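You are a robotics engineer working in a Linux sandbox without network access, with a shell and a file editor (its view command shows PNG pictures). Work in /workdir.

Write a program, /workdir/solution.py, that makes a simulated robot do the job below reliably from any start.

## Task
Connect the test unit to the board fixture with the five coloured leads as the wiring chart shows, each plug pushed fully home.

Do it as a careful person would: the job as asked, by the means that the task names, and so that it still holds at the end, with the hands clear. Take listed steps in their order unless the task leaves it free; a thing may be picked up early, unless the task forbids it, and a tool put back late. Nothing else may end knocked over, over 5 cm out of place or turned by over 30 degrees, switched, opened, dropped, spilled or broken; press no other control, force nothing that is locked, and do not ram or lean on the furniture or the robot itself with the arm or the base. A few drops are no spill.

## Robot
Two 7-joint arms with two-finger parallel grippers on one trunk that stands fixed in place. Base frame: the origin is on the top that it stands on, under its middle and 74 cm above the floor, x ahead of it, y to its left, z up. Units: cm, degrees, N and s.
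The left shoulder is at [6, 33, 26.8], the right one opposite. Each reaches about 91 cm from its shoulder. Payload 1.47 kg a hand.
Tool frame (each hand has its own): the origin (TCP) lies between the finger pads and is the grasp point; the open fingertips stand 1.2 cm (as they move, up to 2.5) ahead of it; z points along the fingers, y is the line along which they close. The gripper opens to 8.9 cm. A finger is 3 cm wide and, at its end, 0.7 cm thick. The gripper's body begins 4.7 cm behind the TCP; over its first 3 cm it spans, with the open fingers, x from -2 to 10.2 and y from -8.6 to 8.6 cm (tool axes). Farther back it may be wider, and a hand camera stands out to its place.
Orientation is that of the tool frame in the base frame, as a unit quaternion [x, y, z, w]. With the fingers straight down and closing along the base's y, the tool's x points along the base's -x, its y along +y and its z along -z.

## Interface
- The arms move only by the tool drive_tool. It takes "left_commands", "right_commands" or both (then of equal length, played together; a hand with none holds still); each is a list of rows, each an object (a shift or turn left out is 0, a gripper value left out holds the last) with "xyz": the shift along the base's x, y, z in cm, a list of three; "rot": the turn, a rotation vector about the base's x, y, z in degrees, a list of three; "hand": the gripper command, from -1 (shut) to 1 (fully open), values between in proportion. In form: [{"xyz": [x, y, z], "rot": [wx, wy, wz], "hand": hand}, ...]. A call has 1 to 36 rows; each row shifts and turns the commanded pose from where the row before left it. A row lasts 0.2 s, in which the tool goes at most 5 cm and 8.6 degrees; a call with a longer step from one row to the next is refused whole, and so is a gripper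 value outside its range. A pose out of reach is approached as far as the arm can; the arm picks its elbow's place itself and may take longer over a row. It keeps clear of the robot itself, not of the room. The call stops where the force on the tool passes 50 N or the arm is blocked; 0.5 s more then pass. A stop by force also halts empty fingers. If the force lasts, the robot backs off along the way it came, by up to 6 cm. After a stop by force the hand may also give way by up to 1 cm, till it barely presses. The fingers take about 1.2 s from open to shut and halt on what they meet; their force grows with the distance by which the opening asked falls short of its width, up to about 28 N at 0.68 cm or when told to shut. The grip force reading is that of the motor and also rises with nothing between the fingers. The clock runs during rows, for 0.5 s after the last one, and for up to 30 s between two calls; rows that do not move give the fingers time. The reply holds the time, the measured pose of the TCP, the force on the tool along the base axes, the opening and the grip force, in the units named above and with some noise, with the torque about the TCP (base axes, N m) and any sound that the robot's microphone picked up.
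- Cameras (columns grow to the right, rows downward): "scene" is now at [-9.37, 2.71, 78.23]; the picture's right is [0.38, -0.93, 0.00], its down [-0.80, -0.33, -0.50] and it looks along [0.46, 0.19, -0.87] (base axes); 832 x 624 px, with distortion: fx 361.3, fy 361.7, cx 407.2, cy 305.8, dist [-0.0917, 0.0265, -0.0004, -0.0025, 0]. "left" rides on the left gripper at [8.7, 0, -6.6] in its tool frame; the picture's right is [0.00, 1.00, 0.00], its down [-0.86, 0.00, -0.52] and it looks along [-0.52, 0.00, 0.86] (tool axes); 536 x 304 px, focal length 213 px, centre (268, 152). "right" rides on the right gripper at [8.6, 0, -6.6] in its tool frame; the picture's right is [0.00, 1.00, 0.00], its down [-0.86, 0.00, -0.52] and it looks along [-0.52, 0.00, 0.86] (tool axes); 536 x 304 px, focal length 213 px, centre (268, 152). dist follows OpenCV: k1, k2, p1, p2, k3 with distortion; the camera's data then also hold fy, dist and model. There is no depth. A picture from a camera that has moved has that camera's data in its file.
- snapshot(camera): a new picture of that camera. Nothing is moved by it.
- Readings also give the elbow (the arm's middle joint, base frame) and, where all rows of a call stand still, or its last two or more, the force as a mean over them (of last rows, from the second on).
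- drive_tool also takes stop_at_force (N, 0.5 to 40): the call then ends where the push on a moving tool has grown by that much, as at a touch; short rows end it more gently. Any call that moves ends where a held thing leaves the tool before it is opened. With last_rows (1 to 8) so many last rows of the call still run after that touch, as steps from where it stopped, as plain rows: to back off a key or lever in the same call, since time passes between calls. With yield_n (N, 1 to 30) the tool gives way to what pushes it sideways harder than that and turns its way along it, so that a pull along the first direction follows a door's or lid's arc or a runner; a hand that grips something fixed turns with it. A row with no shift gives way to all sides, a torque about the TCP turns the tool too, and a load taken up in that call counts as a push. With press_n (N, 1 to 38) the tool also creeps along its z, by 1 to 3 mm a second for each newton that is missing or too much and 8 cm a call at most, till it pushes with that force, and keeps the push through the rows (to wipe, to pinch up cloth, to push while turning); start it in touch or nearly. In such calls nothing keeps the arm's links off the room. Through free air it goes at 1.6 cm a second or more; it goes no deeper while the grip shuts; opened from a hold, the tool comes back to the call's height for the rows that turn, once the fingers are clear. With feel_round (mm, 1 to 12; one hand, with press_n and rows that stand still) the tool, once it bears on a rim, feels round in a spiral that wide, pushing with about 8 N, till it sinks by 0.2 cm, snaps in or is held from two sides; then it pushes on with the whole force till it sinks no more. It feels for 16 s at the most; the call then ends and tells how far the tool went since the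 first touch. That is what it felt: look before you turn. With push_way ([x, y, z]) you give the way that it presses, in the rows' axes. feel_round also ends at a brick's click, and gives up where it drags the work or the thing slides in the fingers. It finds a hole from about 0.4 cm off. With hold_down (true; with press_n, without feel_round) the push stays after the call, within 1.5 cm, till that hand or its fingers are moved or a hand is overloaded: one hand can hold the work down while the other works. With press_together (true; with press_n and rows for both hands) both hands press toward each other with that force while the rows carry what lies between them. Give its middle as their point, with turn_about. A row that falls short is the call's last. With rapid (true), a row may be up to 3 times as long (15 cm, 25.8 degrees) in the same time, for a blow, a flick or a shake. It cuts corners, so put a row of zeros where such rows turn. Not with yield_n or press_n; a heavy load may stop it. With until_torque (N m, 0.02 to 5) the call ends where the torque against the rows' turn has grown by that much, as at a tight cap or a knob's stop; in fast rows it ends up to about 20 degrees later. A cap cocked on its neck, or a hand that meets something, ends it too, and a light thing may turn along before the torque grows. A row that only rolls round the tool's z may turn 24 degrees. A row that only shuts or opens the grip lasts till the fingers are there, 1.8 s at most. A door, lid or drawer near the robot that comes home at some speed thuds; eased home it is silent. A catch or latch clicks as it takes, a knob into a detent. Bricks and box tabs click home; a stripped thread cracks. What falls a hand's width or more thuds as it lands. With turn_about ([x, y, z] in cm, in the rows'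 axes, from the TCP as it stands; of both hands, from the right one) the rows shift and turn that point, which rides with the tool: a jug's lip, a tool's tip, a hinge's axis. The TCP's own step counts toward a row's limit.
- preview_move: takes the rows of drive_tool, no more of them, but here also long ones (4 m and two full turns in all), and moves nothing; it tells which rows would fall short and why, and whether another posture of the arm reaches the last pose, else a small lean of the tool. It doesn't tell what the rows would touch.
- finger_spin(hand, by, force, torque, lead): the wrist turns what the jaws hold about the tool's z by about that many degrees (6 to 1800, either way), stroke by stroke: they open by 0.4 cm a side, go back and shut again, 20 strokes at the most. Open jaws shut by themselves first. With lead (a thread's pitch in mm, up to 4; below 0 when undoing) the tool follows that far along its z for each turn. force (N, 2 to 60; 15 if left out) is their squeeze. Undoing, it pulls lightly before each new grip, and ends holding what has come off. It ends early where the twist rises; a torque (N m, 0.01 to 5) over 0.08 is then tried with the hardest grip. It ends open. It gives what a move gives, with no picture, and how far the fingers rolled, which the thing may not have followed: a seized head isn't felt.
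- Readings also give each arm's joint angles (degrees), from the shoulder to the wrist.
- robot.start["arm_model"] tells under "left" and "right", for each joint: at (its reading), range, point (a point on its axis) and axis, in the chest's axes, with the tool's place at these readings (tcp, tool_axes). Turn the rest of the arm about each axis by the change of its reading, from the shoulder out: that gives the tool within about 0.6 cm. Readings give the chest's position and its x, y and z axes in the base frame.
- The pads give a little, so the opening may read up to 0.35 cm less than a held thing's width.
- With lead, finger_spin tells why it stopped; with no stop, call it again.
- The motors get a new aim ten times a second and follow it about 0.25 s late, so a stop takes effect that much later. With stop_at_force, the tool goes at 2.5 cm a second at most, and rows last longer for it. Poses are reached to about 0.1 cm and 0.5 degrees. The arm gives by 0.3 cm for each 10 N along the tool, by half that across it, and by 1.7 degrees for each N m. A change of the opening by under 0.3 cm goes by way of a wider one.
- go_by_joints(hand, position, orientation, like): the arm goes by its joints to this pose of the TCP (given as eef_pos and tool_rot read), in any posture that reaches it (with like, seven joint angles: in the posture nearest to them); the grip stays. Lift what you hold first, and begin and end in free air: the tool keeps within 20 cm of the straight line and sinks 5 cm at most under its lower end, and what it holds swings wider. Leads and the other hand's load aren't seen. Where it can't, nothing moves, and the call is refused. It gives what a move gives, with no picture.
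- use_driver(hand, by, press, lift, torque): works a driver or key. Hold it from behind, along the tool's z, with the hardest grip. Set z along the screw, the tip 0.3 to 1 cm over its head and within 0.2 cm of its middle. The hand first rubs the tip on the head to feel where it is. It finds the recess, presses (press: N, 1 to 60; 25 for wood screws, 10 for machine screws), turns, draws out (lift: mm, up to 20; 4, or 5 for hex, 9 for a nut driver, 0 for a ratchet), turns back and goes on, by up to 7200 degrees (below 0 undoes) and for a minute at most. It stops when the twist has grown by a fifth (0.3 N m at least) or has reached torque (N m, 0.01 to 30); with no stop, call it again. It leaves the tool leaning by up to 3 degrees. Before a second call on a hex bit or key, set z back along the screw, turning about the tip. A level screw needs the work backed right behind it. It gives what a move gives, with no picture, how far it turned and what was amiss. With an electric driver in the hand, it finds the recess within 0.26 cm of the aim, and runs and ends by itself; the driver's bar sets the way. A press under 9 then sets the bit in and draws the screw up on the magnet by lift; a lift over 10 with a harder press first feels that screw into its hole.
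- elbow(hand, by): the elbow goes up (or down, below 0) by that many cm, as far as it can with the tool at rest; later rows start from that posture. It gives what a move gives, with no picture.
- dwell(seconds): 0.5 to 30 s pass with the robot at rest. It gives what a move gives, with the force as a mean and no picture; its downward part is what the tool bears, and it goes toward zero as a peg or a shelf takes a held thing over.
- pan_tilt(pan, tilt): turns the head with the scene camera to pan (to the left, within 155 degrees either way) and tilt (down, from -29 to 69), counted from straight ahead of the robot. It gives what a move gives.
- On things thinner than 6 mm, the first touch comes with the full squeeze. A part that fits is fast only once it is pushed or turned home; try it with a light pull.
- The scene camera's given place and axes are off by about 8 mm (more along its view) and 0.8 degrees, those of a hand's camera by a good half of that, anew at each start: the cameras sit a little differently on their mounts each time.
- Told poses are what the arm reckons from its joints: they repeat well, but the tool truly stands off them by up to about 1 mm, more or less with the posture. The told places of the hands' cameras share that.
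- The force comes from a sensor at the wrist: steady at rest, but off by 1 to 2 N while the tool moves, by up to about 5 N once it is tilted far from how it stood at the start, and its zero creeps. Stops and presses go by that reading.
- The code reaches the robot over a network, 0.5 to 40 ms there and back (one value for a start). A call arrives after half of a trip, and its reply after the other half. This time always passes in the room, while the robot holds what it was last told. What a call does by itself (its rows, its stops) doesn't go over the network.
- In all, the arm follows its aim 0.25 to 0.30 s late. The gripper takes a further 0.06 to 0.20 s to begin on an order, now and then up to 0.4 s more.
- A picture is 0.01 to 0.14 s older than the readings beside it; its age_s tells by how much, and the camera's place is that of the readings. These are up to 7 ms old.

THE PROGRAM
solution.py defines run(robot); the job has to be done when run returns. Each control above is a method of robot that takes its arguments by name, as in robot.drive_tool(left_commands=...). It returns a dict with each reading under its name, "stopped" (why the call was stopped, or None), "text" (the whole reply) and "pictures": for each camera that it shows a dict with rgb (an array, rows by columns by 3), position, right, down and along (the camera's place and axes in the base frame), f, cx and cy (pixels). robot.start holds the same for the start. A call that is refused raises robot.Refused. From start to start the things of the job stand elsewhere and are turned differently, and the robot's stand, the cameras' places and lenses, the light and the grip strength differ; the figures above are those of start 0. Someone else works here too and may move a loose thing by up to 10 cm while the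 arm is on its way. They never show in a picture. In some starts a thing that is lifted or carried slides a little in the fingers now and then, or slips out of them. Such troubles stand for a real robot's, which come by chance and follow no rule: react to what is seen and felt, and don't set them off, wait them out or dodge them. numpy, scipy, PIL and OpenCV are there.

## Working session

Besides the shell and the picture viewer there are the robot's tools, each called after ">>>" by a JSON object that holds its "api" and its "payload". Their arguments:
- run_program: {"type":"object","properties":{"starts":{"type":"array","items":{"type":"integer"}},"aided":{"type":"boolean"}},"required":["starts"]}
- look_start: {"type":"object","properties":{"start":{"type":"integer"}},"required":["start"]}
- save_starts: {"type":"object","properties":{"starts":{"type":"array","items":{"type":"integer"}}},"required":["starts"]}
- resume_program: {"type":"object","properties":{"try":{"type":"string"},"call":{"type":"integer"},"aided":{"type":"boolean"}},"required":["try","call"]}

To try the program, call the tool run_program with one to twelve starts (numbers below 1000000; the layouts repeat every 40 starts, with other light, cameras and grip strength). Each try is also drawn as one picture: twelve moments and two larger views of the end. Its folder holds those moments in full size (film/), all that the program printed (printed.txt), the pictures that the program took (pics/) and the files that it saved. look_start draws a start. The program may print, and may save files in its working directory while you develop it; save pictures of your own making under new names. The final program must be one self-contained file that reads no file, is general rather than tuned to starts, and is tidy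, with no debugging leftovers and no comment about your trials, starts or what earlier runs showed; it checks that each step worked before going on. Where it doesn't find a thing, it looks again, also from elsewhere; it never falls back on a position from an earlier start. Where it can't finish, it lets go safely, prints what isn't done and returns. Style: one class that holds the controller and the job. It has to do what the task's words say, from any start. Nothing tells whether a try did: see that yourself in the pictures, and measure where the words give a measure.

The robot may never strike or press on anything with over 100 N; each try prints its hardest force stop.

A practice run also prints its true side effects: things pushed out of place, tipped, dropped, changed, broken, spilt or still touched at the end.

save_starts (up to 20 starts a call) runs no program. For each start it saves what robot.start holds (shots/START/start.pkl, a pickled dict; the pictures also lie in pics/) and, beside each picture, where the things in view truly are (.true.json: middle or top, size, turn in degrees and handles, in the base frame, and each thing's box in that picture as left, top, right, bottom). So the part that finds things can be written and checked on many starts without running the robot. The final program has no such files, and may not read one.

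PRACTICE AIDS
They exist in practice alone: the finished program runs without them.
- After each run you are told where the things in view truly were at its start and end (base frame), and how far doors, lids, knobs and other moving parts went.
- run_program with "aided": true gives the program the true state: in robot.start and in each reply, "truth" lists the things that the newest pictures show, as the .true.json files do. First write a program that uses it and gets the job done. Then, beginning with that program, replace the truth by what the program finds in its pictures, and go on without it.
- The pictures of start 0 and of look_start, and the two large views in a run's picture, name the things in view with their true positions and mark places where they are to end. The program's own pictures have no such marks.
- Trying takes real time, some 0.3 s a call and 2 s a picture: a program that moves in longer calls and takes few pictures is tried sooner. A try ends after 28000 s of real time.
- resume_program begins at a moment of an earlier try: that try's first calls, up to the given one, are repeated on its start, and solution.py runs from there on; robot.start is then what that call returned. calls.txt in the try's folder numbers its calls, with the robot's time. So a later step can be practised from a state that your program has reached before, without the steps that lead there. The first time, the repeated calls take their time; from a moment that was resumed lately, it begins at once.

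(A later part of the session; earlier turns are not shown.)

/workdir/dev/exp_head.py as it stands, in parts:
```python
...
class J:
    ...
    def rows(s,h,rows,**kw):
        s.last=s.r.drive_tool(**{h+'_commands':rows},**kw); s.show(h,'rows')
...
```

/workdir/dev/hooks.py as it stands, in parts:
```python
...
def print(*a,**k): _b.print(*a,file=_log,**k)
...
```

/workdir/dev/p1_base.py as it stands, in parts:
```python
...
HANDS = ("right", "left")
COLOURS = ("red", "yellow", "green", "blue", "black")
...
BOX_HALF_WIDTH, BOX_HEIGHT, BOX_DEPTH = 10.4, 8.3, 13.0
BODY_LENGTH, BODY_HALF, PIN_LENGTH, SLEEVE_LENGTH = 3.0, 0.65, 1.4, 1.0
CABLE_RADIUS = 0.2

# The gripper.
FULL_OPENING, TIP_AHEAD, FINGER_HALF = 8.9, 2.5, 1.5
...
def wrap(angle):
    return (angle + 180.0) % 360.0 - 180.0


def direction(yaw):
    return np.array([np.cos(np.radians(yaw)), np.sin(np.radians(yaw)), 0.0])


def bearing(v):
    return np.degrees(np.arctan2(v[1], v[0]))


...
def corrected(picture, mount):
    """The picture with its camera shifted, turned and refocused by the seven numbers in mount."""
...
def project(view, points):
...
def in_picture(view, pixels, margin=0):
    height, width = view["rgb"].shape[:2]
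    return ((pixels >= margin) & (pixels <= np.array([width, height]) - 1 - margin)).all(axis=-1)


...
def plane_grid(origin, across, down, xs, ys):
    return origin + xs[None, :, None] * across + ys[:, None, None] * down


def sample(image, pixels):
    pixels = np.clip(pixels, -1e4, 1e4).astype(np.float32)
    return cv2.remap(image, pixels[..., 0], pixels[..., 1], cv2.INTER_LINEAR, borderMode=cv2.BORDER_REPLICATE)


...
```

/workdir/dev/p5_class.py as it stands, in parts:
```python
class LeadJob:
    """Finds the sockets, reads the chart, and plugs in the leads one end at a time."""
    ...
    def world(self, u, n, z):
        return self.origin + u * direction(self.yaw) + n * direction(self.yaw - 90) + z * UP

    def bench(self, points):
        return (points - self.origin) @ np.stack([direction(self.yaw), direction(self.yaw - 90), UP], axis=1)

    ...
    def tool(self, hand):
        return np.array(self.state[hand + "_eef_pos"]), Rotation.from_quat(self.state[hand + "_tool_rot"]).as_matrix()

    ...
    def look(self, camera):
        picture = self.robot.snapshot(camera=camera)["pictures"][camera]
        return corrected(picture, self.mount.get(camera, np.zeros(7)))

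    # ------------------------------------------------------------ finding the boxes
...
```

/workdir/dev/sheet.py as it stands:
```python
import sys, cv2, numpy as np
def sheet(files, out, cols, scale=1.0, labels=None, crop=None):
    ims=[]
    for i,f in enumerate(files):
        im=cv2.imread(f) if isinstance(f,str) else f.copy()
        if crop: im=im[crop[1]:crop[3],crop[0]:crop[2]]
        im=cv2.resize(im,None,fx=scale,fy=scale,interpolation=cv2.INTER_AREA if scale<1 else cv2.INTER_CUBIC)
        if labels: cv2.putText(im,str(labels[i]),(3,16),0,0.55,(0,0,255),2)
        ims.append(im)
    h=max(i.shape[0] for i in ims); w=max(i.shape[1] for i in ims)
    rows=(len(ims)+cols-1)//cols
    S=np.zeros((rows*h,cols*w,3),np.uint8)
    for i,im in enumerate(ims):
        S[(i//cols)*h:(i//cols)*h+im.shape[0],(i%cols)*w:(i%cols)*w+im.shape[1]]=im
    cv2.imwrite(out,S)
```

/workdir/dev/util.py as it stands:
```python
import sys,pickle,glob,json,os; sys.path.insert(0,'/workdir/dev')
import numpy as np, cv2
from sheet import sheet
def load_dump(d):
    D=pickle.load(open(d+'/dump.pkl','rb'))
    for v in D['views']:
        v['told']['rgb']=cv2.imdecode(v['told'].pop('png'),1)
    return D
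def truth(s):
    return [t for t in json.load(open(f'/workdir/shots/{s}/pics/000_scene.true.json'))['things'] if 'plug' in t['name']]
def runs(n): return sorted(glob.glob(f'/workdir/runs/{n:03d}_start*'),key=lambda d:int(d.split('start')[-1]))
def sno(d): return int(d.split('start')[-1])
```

View /workdir/view/a.png

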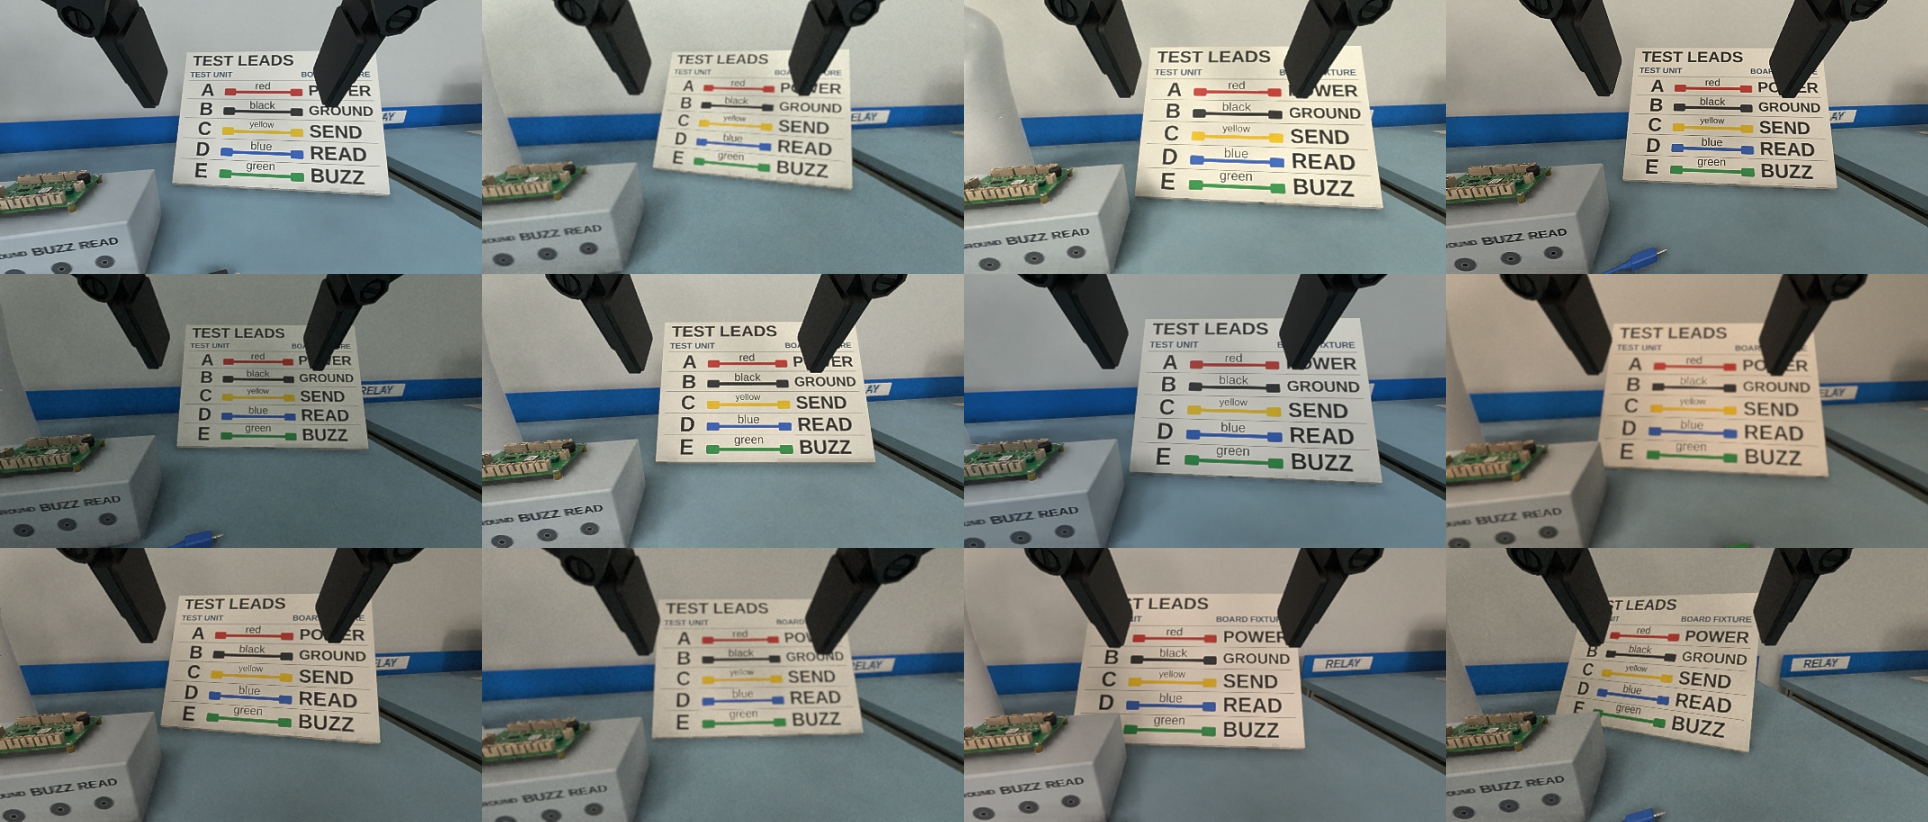

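```bash
cd /workdir; cat > dev/p2_leads.py <<'E'


# ---------------------------------------------------------------- leads and plugs

# Each lead's red, green and blue as multiples of the bench top's.
TINTS = np.array([[1.66, 0.50, 0.43], [1.97, 1.38, 0.34], [0.49, 0.95, 0.51], [0.50, 0.68, 1.15]])
BLACK_LEVEL = 0.39


def tip_ahead(opening):
    """How far the fingertips stand ahead of the TCP; they swing on links as they open."""
    return TIP_AHEAD - 5.5 + np.sqrt(5.5 ** 2 - (opening / 2 - 0.83) ** 2)


def finger_blocks(opening):
    """One finger as blocks (x, x, y, y, z, z) in the tool frame."""
    pad, tip = opening / 2, tip_ahead(opening)
    return [(-FINGER_HALF, FINGER_HALF, pad, pad + 0.75, tip - 1.9, tip),
            (-FINGER_HALF, FINGER_HALF, pad, pad + 1.4, tip - 3.9, tip - 1.9),
            (-1.0, 1.0, pad, pad + 2.6, tip - 5.3, tip - 3.9),
            (-1.0, 1.0, pad, pad + 3.8, tip - 7.2, tip - 5.3)]


def block_corners(block):
    return np.array(list(itertools.product(block[0:2], block[2:4], block[4:6])))


def finger_mask(view, grow=2):
    """The pixels of a hand camera's picture that its own fingers cover."""
    mask = np.zeros(view["rgb"].shape[:2], np.uint8)
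    place, axes = view["tool"]
    for block in finger_blocks(view["opening"]):
        for side in (1, -1):
            corners = project(view, place + (block_corners(block) * [1, side, 1]) @ axes.T)
            cv2.fillConvexPoly(mask, cv2.convexHull(np.round(corners).astype(np.int32)), 1)
    return cv2.dilate(mask, np.ones((2 * grow + 1,) * 2, np.uint8)) > 0


def coverage(rgb, bench_colour, window):
    """For each of the five colours, how much of each pixel a lead of that colour covers (0 to 1)."""
    ratio = (cv2.GaussianBlur(rgb.astype(np.float32), (0, 0), 0.5) + 4) / (bench_colour + 4).astype(np.float32)
    level = ratio.mean(axis=2)
    chroma = ratio / level[..., None] - 1
    pure = TINTS / TINTS.mean(axis=1, keepdims=True) - 1
    size = np.linalg.norm(pure, axis=1)
    share = chroma @ (pure / size[:, None]).T.astype(np.float32)
    nearest = share.argmax(axis=2)[..., None] == np.arange(4)
    tinted = np.clip((share / size - 0.2) / 0.6, 0, 1) * nearest
    disc = cv2.getStructuringElement(cv2.MORPH_ELLIPSE, (window | 1,) * 2)
    ground = np.minimum(cv2.morphologyEx(cv2.GaussianBlur(level, (0, 0), 1.0), cv2.MORPH_CLOSE, disc), 1.1)
    dark = np.clip((0.85 - level / ground) / (0.85 - BLACK_LEVEL - 0.08), 0, 1)
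    dark *= np.clip((chroma[..., 0] - chroma[..., 2] + 0.02) / 0.1, 0, 1) * np.clip((0.8 - level) / 0.15, 0, 1)
    dark *= 1 - np.clip(2 * cv2.dilate(tinted.max(axis=2).astype(np.float32), np.ones((3, 3))), 0, 1)
    return np.concatenate([tinted.transpose(2, 0, 1), dark[None]]).astype(np.float32)


def plug_hulls():
    """The plug's body, sleeve and first bit of cable as convex point sets: x toward the pin, from the body's middle."""
    def ring(x, radius):
        angle = np.arange(8) * np.pi / 4
        return np.stack([np.full(8, x), radius * np.cos(angle), radius * np.sin(angle)], axis=1)

    half = np.array([BODY_LENGTH / 2, BODY_HALF, BODY_HALF])
    signs = np.array(list(itertools.product((-1, 1), repeat=3)))
    body = np.concatenate([signs * (half - 0.1 * (1 - axis)) for axis in np.eye(3)])
    back, neck = -half[0], -half[0] - SLEEVE_LENGTH
    return [body, np.r_[ring(back, 0.44), ring(neck, 0.3)],
            np.r_[ring(neck, CABLE_RADIUS), ring(neck - 0.8, CABLE_RADIUS)]]


PLUG_HULLS = plug_hulls()


def plug_axes(heading, pitch=0.0):
    return Rotation.from_euler("ZY", [heading, -pitch], degrees=True).as_matrix()


def outside_outline(view, middle, axes, pixels, hulls=PLUG_HULLS):
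    """How many pixels each of the given pixels lies outside a plug's outline; below 0 inside it."""
    distance = np.full(len(pixels), np.inf)
    for hull in hulls:
        outline = cv2.convexHull(project(view, middle + hull @ axes.T).astype(np.float32))[:, 0].astype(float)
        edges = np.roll(outline, -1, axis=0) - outline
        normals = edges[:, ::-1] * [1, -1] / (np.linalg.norm(edges, axis=1, keepdims=True) + 1e-9)
        distance = np.minimum(distance, (pixels @ normals.T - (outline * normals).sum(axis=1)).max(axis=1))
    return distance


def pixels_around(view, middle, axes, margin, usable):
    """The usable pixels on a plug's outline or within a margin (cm) of it."""
    reach = margin * view["focal"][0] / np.linalg.norm(middle - view["at"])
    corners = project(view, middle + np.concatenate(PLUG_HULLS) @ axes.T)
    size = np.array(usable.shape[::-1])
    low = np.clip(corners.min(axis=0) - reach, 0, size).astype(int)
    high = np.clip(corners.max(axis=0) + reach + 1, 0, size).astype(int)
    pixels = np.argwhere(usable[low[1]:high[1], low[0]:high[0]])[:, ::-1] + low
    return pixels[outside_outline(view, middle, axes, pixels) < reach]


def fit_outline(views, colour, placing, start, spread):
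    """Fit placing(x) -> (middle, axes) to a plug's outline in the views. Returns x and the overlap (0 to 1)."""
    x = np.array(start, float)
    index = COLOURS.index(colour)
    for blur, margin in ((4.0, 1.0), (1.6, 0.45)):
        data = []
        for view in views:
            others = np.delete(view["cover"], index, axis=0)[:3 if colour != "black" else 4].max(axis=0)
            pixels = pixels_around(view, *placing(x), margin, view["free"] & (others < 0.4))
            data.append((view, pixels, view["cover"][index][pixels[:, 1], pixels[:, 0]]))
        seen = np.concatenate([part[2] for part in data])
        if len(seen) < 20:
            return x, 0.0

        def drawn(y):
            middle, axes = placing(y)
            return np.concatenate([np.clip(0.5 - outside_outline(view, middle, axes, pixels) / blur, 0, 1)
                                   for view, pixels, _ in data])

        x = x + spread * least_squares(lambda step: np.r_[drawn(x + spread * step) - seen, (x - start) / spread + step],
                                       np.zeros(len(x)), diff_step=None, xtol=1e-3, max_nfev=15).x
    model = drawn(x)
    return x, float(np.minimum(model, seen).sum() / (np.maximum(model, seen).sum() + 1e-6))


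def lying(x):
    return np.array([x[0], x[1], BODY_HALF]), plug_axes(x[2])


def fit_lying(view, colour, place, headings):
    """The best of several fits of a plug that lies on the bench: its colour, middle, heading and overlap."""
    fits = [fit_outline([view], colour, lying, [place[0], place[1], heading], np.array([2.0, 2.0, 60.0]))
            for heading in headings]
    x, overlap = max(fits, key=lambda fit: fit[1])
    return {"colour": colour, "at": lying(x)[0], "heading": x[2], "overlap": overlap}
E
cat > dev/p6_see.py <<'E'

    # ------------------------------------------------------------ seeing the leads

    def map_points(self, height):
        return plane_grid(self.world(0, 0, height), direction(self.yaw), direction(self.yaw - 90), MAP_U, MAP_N)

    def on_open_bench(self, points):
        """Which points are clear of the boxes and of the robot's own feet."""
        local = self.bench(points)
        clear = (np.abs(local[..., 0]) > self.box_reach()) | (local[..., 1] > -0.4)
        for foot in [np.zeros(3)] + [self.model[hand]["point"][0] for hand in HANDS]:
            clear &= np.linalg.norm((points - foot - self.chest)[..., :2], axis=-1) > 7.2
        return clear

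    def box_reach(self):
        return self.bench(self.rows["left"][1][:3])[0] + BOX_HALF_WIDTH

    def study(self, view, distance):
        """Add to a hand camera's view where it sees past the fingers and where each lead's colour shows."""
        view["free"] = ~finger_mask(view)
        points = self.map_points(0)[::4, ::4]
        pixels = project(view, points)
        local = self.bench(points)
        plain = in_picture(view, pixels) & (local[..., 1] > 1) & (local[..., 1] < 24) & self.on_open_bench(points)
        plain &= sample(view["free"].astype(np.float32), pixels) > 0.99
        colours = sample(view["rgb"], pixels)[plain] if plain.sum() > 30 else view["rgb"][view["free"]]
        view["cover"] = coverage(view["rgb"], np.median(colours, axis=0), int(3.2 * view["focal"][0] / distance))
        return view

    def lead_map(self, view, height):
        """The view's colours on a level grid over the bench, and which cells it sees."""
        points = self.map_points(height)
        pixels = project(view, points)
        seen = in_picture(view, pixels, 1) & self.on_open_bench(points)
        seen &= sample(view["free"].astype(np.float32), pixels) > 0.99
        return np.array([sample(layer, pixels) * seen for layer in view["cover"]]), seen

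    def find_plugs(self, view, colours):
        """The plugs of these colours that a view shows lying on the bench."""
        layers, _ = self.lead_map(view, BODY_HALF)
        points = self.map_points(BODY_HALF)
        plugs = []
        for colour in colours:
            solid = (layers[COLOURS.index(colour)] > 0.5).astype(np.uint8)
            bulk = cv2.GaussianBlur(solid.astype(np.float32), (0, 0), 0.65 / MAP_STEP)
            peaks = np.argwhere((bulk > 0.47) & (bulk == ndimage.maximum_filter(bulk, int(3 / MAP_STEP))))
            for i, j in sorted(peaks.tolist(), key=lambda peak: -bulk[tuple(peak)])[:4]:
                near = np.linalg.norm(points - points[i, j], axis=2)
                tail = points[(solid > 0) & (near > 2.3) & (near < 4.0)]
                ways = [bearing(points[i, j] - spot) for spot in tail]
                headings = [max(ways, key=lambda way: np.sum(np.abs(wrap(np.array(ways) - way)) < 15))] if ways else []
                plug = fit_lying(view, colour, points[i, j], headings)  if headings else {"overlap": 0}
                if plug["overlap"] < 0.75:
                    plug = fit_lying(view, colour, points[i, j], headings + list(self.yaw + np.arange(0, 360, 60)))
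                if plug["overlap"] > 0.55:
                    plugs.append(plug)
        return plugs
E
python3 - <<'E'
s=open('/workdir/dev/p1_base.py').read()
s=s.replace("# The gripper.","""# The grid on which the bench top is mapped.
MAP_STEP = 0.15
MAP_U, MAP_N = np.arange(-52, 52, MAP_STEP), np.arange(-12, 32, MAP_STEP)

# The gripper.""")
open('/workdir/dev/p1_base.py','w').write(s)
s=open('/workdir/dev/p5_class.py').read()
s=s.replace("""        return corrected(picture, self.mount.get(camera, np.zeros(7)))
""","""        view = corrected(picture, self.mount.get(camera, np.zeros(7)))
        if camera in HANDS:
            view.update(tool=self.tool(camera), opening=self.state[camera + "_opening"])
        return view
""")
open('/workdir/dev/p5_class.py','w').write(s)
E
cat > dev/build.sh <<'E'
#!/bin/bash
# usage: build.sh [runfile]
cd /workdir; cat dev/p[0-9]*.py > dev/core.py
if [ -n "$1" ]; then cat dev/core.py dev/hooks.py $1 > solution.py; fi
python3 -m py_compile dev/core.py solution.py
E
chmod +x dev/build.sh; dev/build.sh
cat >> dev/util.py <<'E'
def offline(d):
    import core
    D=load_dump(d); j=core.LeadJob.__new__(core.LeadJob)
    for k in ('mount','rows','origin','yaw','model','chest','wiring','plugged'): setattr(j,k,D.get(k))
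    vs=[]
    for v in D['views']:
        w=core.corrected(v['told'],D['mount'].get(v['cam'],np.zeros(7))); w.update(tool=v['tool'],opening=v['opening'],tag=v['tag'],t=v['t'],cam=v['cam']); vs.append(w)
    return j,vs
E
cat > dev/t2.py <<'E'
from util import *
from core import *
import time
ims=[]
for d in runs(7)+runs(8):
    j,vs=offline(d); tr=truth(sno(d)); t0=time.time(); got=[]
    for v in vs[-3:-1]:
        j.study(v,33); got+=[dict(p,cam=v['cam'][0]) for p in j.find_plugs(v,COLOURS)]
    out=[];hit=set()
    for p in got:
        c=p['at']+0.2*direction(p['heading'])
        k=min((i for i in range(10) if p['colour'] in tr[i]['name']),key=lambda i:np.linalg.norm(c-tr[i]['centre']))
        e=np.linalg.norm((c-tr[k]['centre'])[:2])
        if e<1: hit.add(k)
        if e>0.3 or p['overlap']<.72: out.append(f"{p['cam']}:{p['colour']}@{j.bench(c)[:2].round()} e{e:.2f} o{p['overlap']:.2f}")
    print(sno(d),len(got),'missed',[tr[i]['name'] for i in range(10) if i not in hit],out,round(time.time()-t0,1))
    if sno(d) in (0,5,1,2):
        v=vs[-3]; pal=np.array([[255,0,0],[255,255,0],[0,255,0],[0,80,255],[255,255,255]])
        im=np.clip(np.einsum('cyx,ck->yxk',v['cover'],pal),0,255)*np.where(v['free'],1,.3)[...,None]+40*~v['free'][...,None]
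        ims+= [v['rgb'][:,:,::-1],im.astype(np.uint8)[:,:,::-1]]
sheet(ims,'/workdir/view/a.png',4,.9)
E
cd dev; python3 t2.py
```

```text
0 16 missed [] ['l:black@[-17.   4.] e0.29 o0.57', 'l:black@[31.  1.] e0.14 o0.59', 'r:red@[19. 20.] e1.00 o0.72', 'r:black@[30.  2.] e1.06 o0.71', 'r:black@[12. 29.] e34.09 o0.59'] 1.3
5 16 missed [] ['l:black@[9. 1.] e0.93 o0.73', 'l:black@[45. 30.] e45.21 o0.57', 'r:black@[9. 1.] e1.13 o0.71', 'r:black@[-37.  12.] e0.21 o0.66', 'r:black@[12. 30.] e28.76 o0.65'] 1.2
10 16 missed [] ['l:green@[27. 13.] e0.31 o0.80', 'l:blue@[22.  8.] e0.32 o0.81', 'l:black@[12. 12.] e0.15 o0.70', 'r:yellow@[15. 24.] e1.43 o0.82', 'r:black@[-36.   6.] e0.27 o0.69'] 1.0
1 17 missed [] ['r:yellow@[17. 24.] e1.81 o0.63', 'r:blue@[29. -0.] e0.45 o0.80', 'r:black@[-28.   0.] e0.21 o0.66'] 0.9
2 16 missed [] ['l:black@[20.  8.] e0.39 o0.63', 'r:green@[22. 14.] e1.03 o0.73', 'r:black@[20.  8.] e0.69 o0.72', 'r:black@[-27.  14.] e0.12 o0.68'] 1.5
3 14 missed [] ['l:blue@[20.  7.] e0.30 o0.78', 'l:blue@[-28.   6.] e0.51 o0.77', 'l:black@[11.  8.] e0.31 o0.56', 'r:blue@[20.  7.] e0.44 o0.81', 'r:black@[11.  8.] e0.31 o0.70'] 0.9
4 14 missed ['black plug', 'black plug'] ['r:black@[-47.  -8.] e24.38 o0.62', 'r:black@[12. 29.] e20.42 o0.57'] 1.4
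6 15 missed ['green plug'] ['r:blue@[-18.   3.] e0.35 o0.78', 'r:black@[19. 12.] e0.19 o0.71', 'r:black@[-29.  12.] e0.26 o0.68', 'r:black@[12. 30.] e19.50 o0.57'] 1.0
7 16 missed [] ['l:yellow@[-11.  20.] e0.32 o0.77', 'l:green@[-21.  15.] e1.64 o0.70', 'l:black@[18. 11.] e0.17 o0.64', 'r:red@[17. 24.] e0.99 o0.77', 'r:green@[24.  3.] e0.04 o0.70', 'r:black@[-30.  10.] e0.12 o0.71', 'r:black@[18. 11.] e0.17 o0.71'] 1.6
8 15 missed [] ['l:black@[12.  1.] e0.90 o0.60', 'r:blue@[28.  4.] e1.17 o0.70', 'r:black@[13.  1.] e0.26 o0.71'] 1.3
9 16 missed [] ['l:black@[24.  2.] e0.39 o0.73', 'r:blue@[28.  6.] e0.94 o0.74'] 1.2
11 15 missed [] ['l:black@[13.  9.] e0.31 o0.66', 'r:red@[20. 20.] e1.60 o0.63', 'r:blue@[29.  1.] e0.41 o0.82', 'r:black@[-34.  19.] e0.50 o0.69', 'r:black@[13.  9.] e0.25 o0.66'] 1.2
12 16 missed [] ['l:black@[19.  9.] e0.16 o0.64', 'r:black@[-29.  11.] e0.14 o0.64', 'r:black@[19.  9.] e0.08 o0.66', 'r:black@[12. 30.] e21.66 o0.62'] 1.2
13 14 missed [] ['l:black@[14. 12.] e0.18 o0.59', 'r:red@[15. 26.] e1.26 o0.75', 'r:blue@[-20.  13.] e0.31 o0.81', 'r:black@[-34.   5.] e0.24 o0.59', 'r:black@[14. 12.] e0.13 o0.56'] 1.5
14 16 missed [] ['l:black@[17. 11.] e0.10 o0.71', 'r:green@[-13.  13.] e0.31 o0.82', 'r:blue@[28.  7.] e0.69 o0.75', 'r:black@[17. 11.] e0.20 o0.68', 'r:black@[-31.  10.] e0.10 o0.64'] 1.4
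```

View /workdir/view/a.png

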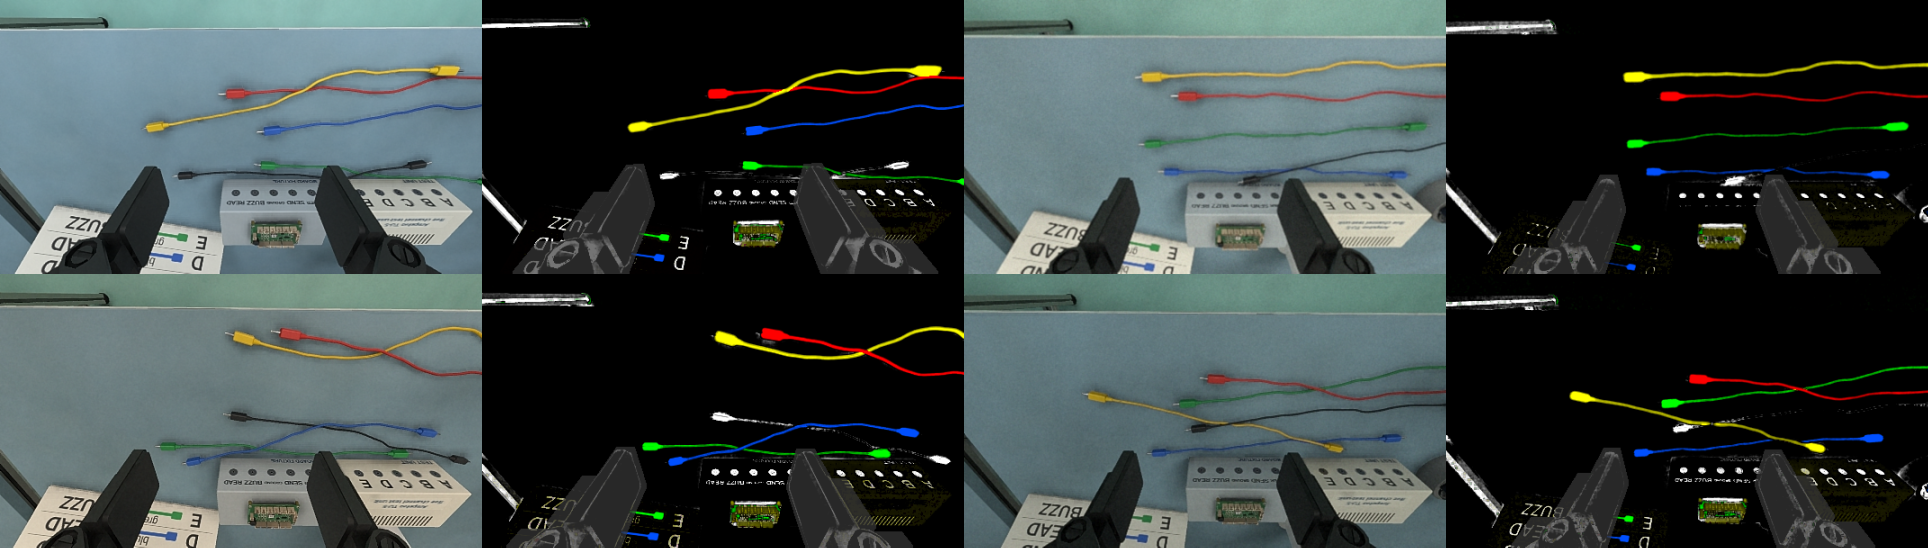

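```bash
cd /workdir && ls && ls dev && cat dev/build.sh && cat dev/p1_base.py
```

```text
__pycache__
dev
pics
runs
shots
solution.py
start0
view
__pycache__
ba0.py
build.sh
core.py
exp_head.py
geo.py
hooks.py
p1_base.py
p2_leads.py
p5_class.py
p6_see.py
run_survey.py
sheet.py
t1.py
t2.py
util.py
#!/bin/bash
# usage: build.sh [runfile]
cd /workdir; cat dev/p[0-9]*.py > dev/core.py
if [ -n "$1" ]; then cat dev/core.py dev/hooks.py $1 > solution.py; fi
python3 -m py_compile dev/core.py solution.py
"""Connect the test unit to the board fixture with five leads, as the wiring chart shows.

Lengths are in cm, angles in degrees, forces in N. Bench coordinates are (u, n, z):
u runs along the socket faces, n points out of them, z is up.
"""
import itertools

import cv2
import numpy as np
from scipy import ndimage
from scipy.optimize import least_squares, linear_sum_assignment
from scipy.spatial.transform import Rotation

HANDS = ("right", "left")
COLOURS = ("red", "yellow", "green", "blue", "black")
UP = np.array([0.0, 0.0, 1.0])

# The equipment.
SOCKET_PITCH, SOCKET_HEIGHT, SOCKET_RADIUS = 3.8, 4.0, 0.85
BOX_HALF_WIDTH, BOX_HEIGHT, BOX_DEPTH = 10.4, 8.3, 13.0
BODY_LENGTH, BODY_HALF, PIN_LENGTH, SLEEVE_LENGTH = 3.0, 0.65, 1.4, 1.0
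CABLE_RADIUS = 0.2

# The grid on which the bench top is mapped.
MAP_STEP = 0.15
MAP_U, MAP_N = np.arange(-52, 52, MAP_STEP), np.arange(-12, 32, MAP_STEP)

# The gripper.
FULL_OPENING, TIP_AHEAD, FINGER_HALF = 8.9, 2.5, 1.5


# ---------------------------------------------------------------- geometry

def unit(v):
    return np.asarray(v, float) / np.linalg.norm(v)


def wrap(angle):
    return (angle + 180.0) % 360.0 - 180.0


def direction(yaw):
    return np.array([np.cos(np.radians(yaw)), np.sin(np.radians(yaw)), 0.0])


def bearing(v):
    return np.degrees(np.arctan2(v[1], v[0]))


def turn(vector):
    return Rotation.from_rotvec(vector, degrees=True).as_matrix()


def turn_between(start, end):
    return Rotation.from_matrix(end @ start.T).as_rotvec(degrees=True)


def tool_axes(pose):
    """The tool's axes for a pose (x, y, z, heading, pitch, roll).

    The fingers point down and the camera, behind them, looks toward the heading.
    Pitch swings the fingertips toward the heading, roll swings them to its left.
    """
    heading, pitch, roll = pose[3:]
    return Rotation.from_euler("ZXY", [heading, roll, -pitch], degrees=True).as_matrix() * [-1, 1, -1]


def tool_pose(place, axes, near_heading):
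    heading, roll, pitch = Rotation.from_matrix(axes * [-1, 1, -1]).as_euler("ZXY", degrees=True)
    return np.r_[place, near_heading + wrap(heading - near_heading), -pitch, roll]


def arm_chain(model, joints):
    """The tool's place and axes, and each joint's point and axis, in the chest's frame."""
    rotation, shift = np.eye(3), np.zeros(3)
    points, axes = [], []
    for point, axis, change in zip(model["point"], model["axis"], joints - model["at"]):
        points.append(rotation @ point + shift)
        axes.append(rotation @ axis)
        step = cv2.Rodrigues(axis * np.radians(change))[0]
        shift = rotation @ (point - step @ point) + shift
        rotation = rotation @ step
    return rotation @ model["tcp"] + shift, rotation @ model["tool_axes"].T, np.array(points), np.array(axes)


def arm_posture(model, place, axes):
    """Joint angles for a tool pose with the elbow over the line from shoulder to wrist, or None."""
    azimuth = bearing(place - model["point"][0])
    sense = np.sign(model["axis"][0][2])
    joints = np.array([sense * azimuth, 10.0, 0.0, 100.0, 0.0, 70.0, sense * wrap(azimuth - bearing(axes[:, 0]))])
    free = [0, 1, 3, 4, 5, 6]
    for _ in range(40):
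        tcp, now, points, pivots = arm_chain(model, joints)
        error = np.r_[place - tcp, 20 * np.radians(turn_between(now, axes))]
        if np.linalg.norm(error) < 0.02:
            inside = (joints > model["range"][:, 0] + 4) & (joints < model["range"][:, 1] - 4)
            return joints if inside.all() else None
        jacobian = np.hstack([np.cross(pivots, tcp - points), 20 * pivots]).T[:, free]
        step = np.degrees(np.linalg.solve(jacobian.T @ jacobian + np.eye(6), jacobian.T @ error))
        joints[free] += step * min(1.0, 25 / np.abs(step).max())
    return None


# ---------------------------------------------------------------- cameras

def corrected(picture, mount):
    """The picture with its camera shifted, turned and refocused by the seven numbers in mount."""
    told = np.stack([picture["right"], picture["down"], picture["along"]], axis=1)
    scale = 1 + mount[6] / 100
    return {"rgb": picture["rgb"], "told": picture, "at": picture["position"] + told @ mount[:3],
            "axes": told @ turn(mount[3:6]), "dist": picture.get("dist"),
            "focal": np.array([picture["f"], picture.get("fy", picture["f"])]) * scale,
            "centre": np.array([picture["cx"], picture["cy"]]) - 0.5}


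def project(view, points):
    local = (np.asarray(points, float) - view["at"]) @ view["axes"]
    flat = local[..., :2] / np.maximum(local[..., 2:], 1e-3)
    if view["dist"] is not None:
        k1, k2, p1, p2, k3 = view["dist"]
        flat = np.clip(flat, -3, 3)
        x, y = flat[..., 0], flat[..., 1]
        r2 = x * x + y * y
        radial = 1 + r2 * (k1 + r2 * (k2 + r2 * k3))
        flat = np.stack([x * radial + 2 * p1 * x * y + p2 * (r2 + 2 * x * x),
                         y * radial + p1 * (r2 + 2 * y * y) + 2 * p2 * x * y], axis=-1)
    return flat * view["focal"] + view["centre"]


def in_picture(view, pixels, margin=0):
    height, width = view["rgb"].shape[:2]
    return ((pixels >= margin) & (pixels <= np.array([width, height]) - 1 - margin)).all(axis=-1)


def slide_to_height(view, points, height):
    """Move points along their lines of sight to the given height."""
    rays = points - view["at"]
    return view["at"] + rays * ((height - view["at"][2]) / rays[..., 2:])


def plane_grid(origin, across, down, xs, ys):
    return origin + xs[None, :, None] * across + ys[:, None, None] * down


def sample(image, pixels):
    pixels = np.clip(pixels, -1e4, 1e4).astype(np.float32)
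    return cv2.remap(image, pixels[..., 0], pixels[..., 1], cv2.INTER_LINEAR, borderMode=cv2.BORDER_REPLICATE)


def grey(view):
    return cv2.cvtColor(view["rgb"], cv2.COLOR_RGB2GRAY).astype(np.float32)


# ---------------------------------------------------------------- sockets

def socket_places(row):
    """The five socket mouths of a row, given as its middle's x, y, z and the yaw of its line."""
    return row[:3] + np.outer(np.arange(-2, 3) * SOCKET_PITCH, direction(row[3]))


def socket_scores(view, middle, yaw, half_width, half_height, step):
    """How well each point of an upright plane matches a socket's dark disc. Returns points and scores."""
    rim = int(round(1.25 / step))
    wide, high = int(half_width / step) + rim, int(half_height / step) + rim
    points = plane_grid(middle, direction(yaw), UP, np.arange(-wide, wide + 1) * step,
                        np.arange(-high, high + 1) * step)
    pixels = project(view, points)
    patch = np.log(sample(grey(view), pixels) + 8)
    radius = np.hypot(*np.mgrid[-rim:rim + 1, -rim:rim + 1]) * step
    disc = np.clip((radius - SOCKET_RADIUS) / 0.2 + 0.5, 0, 1).astype(np.float32)
    scores = cv2.matchTemplate(patch, disc, cv2.TM_CCOEFF_NORMED)
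    whole = ndimage.minimum_filter(in_picture(view, pixels), 2 * rim + 1)[rim:-rim, rim:-rim]
    return points[rim:-rim, rim:-rim], np.where(whole, scores, 0)


def find_rows(view, middle, yaw):
    """Rows of five sockets near an upright plane, best first."""
    points, scores = socket_scores(view, middle, yaw, 45, 10, 0.1)
    peaks = (scores > 0.62) & (scores == ndimage.maximum_filter(scores, 15))
    spots, merit = slide_to_height(view, points[peaks], SOCKET_HEIGHT), scores[peaks]
    found = []
    for first, last in itertools.combinations(spots, 2):
        if abs(np.linalg.norm(last - first) / (4 * SOCKET_PITCH) - 1) > 0.05:
            continue
        gaps = np.linalg.norm(np.linspace(first, last, 5)[:, None] - spots, axis=2)
        if gaps.min(axis=1).max() < 0.45:
            line = yaw + (bearing(last - first) - yaw + 90) % 180 - 90
            found.append((merit[gaps.argmin(axis=1)].mean(), np.r_[(first + last) / 2, line]))
    rows = []
    for score, row in sorted(found, key=lambda item: -item[0]):
        if score > 0.72 and all(np.linalg.norm(row[:2] - other[:2]) > 1.8 * BOX_HALF_WIDTH for other in rows):
            rows.append(row)
    return rows


def socket_pixel(view, place, yaw, reach):
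    """Where the socket expected at a place shows in the picture, or None if it is hidden."""
    points, scores = socket_scores(view, place, yaw, reach, reach, 0.04)
    i, j = np.unravel_index(scores.argmax(), scores.shape)
    if scores[i, j] < 0.8 or not (0 < i < scores.shape[0] - 1 and 0 < j < scores.shape[1] - 1):
        return None
    top = scores[i - 1:i + 2, j - 1:j + 2]
    if top.min() <= 0:
        return None
    spot = points[i, j].copy()
    for line, way in ((top[:, 1], UP), (top[1], direction(yaw))):
        spot += way * 0.02 * (line[0] - line[2]) / min(line[0] - 2 * line[1] + line[2], -1e-6)
    return project(view, spot)


def adjust(sightings, mount, rows):
    """Fit a hand camera's mounting error and the socket rows to all sightings of the sockets."""
    start = np.r_[mount, np.ravel(rows)]

    def misfit(x):
        now = x[7:].reshape(-1, 4)
        places = np.array([socket_places(row) for row in now])
        errors = [(project(corrected(picture, x[:7]), places[boxes, sockets]) - pixels).ravel() / 0.3
                  for picture, boxes, sockets, pixels in sightings]
        return np.concatenate(errors + [x[:3] / 0.5, x[3:6] / 0.5, [x[6] / 0.3], (now[:, 2] - SOCKET_HEIGHT) / 0.05,
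                                        (x[7:] - start[7:]) / 10])

    fit = least_squares(misfit, start, loss="soft_l1", f_scale=2.0)
    count = 2 * sum(len(pixels) for *_, pixels in sightings)
    return fit.x[:7], fit.x[7:].reshape(-1, 4), 0.3 * np.median(np.abs(fit.fun[:count]))


def lead_line(view):
    """The middle and the yaw of the bundle of leads in the head camera's picture, or None."""
    points = plane_grid(np.array([-20.0, -80.0, 0.3]), np.array([0.0, 1, 0]), np.array([1.0, 0, 0]),
                        np.arange(0, 160, 0.2), np.arange(0, 120, 0.2))
    pixels = project(view, points)
    top = np.log(sample(view["rgb"], pixels).astype(np.float32) + 10)
    tint = top - top.mean(axis=2, keepdims=True)
    ground = cv2.medianBlur(np.clip(tint * 100 + 128, 0, 255).astype(np.uint8), 21)
    stands_out = np.linalg.norm(tint - (ground - 128.0) / 100, axis=2) > 0.2
    labels, _ = ndimage.label(stands_out & in_picture(view, pixels), np.ones((3, 3)))
    strands = []
    for index, box in enumerate(ndimage.find_objects(labels), 1):
        spots = points[box][labels[box] == index]
        if len(spots) < 150:
            continue
        way = np.linalg.svd(spots - spots.mean(axis=0), full_matrices=False)[2][0]
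        length = np.ptp(spots @ way)
        if 25 < length < 70 and len(spots) * 0.04 < 2.2 * length and np.linalg.norm(spots.mean(axis=0)) < 65:
            strands.append((spots.mean(axis=0), way * np.sign(way @ spots.mean(axis=0)), len(spots)))
    if not strands:
        return None
    middles, ways, sizes = (np.array(column) for column in zip(*strands))
    return np.average(middles, axis=0, weights=sizes) * [1, 1, 0], bearing(sizes @ ways)
```

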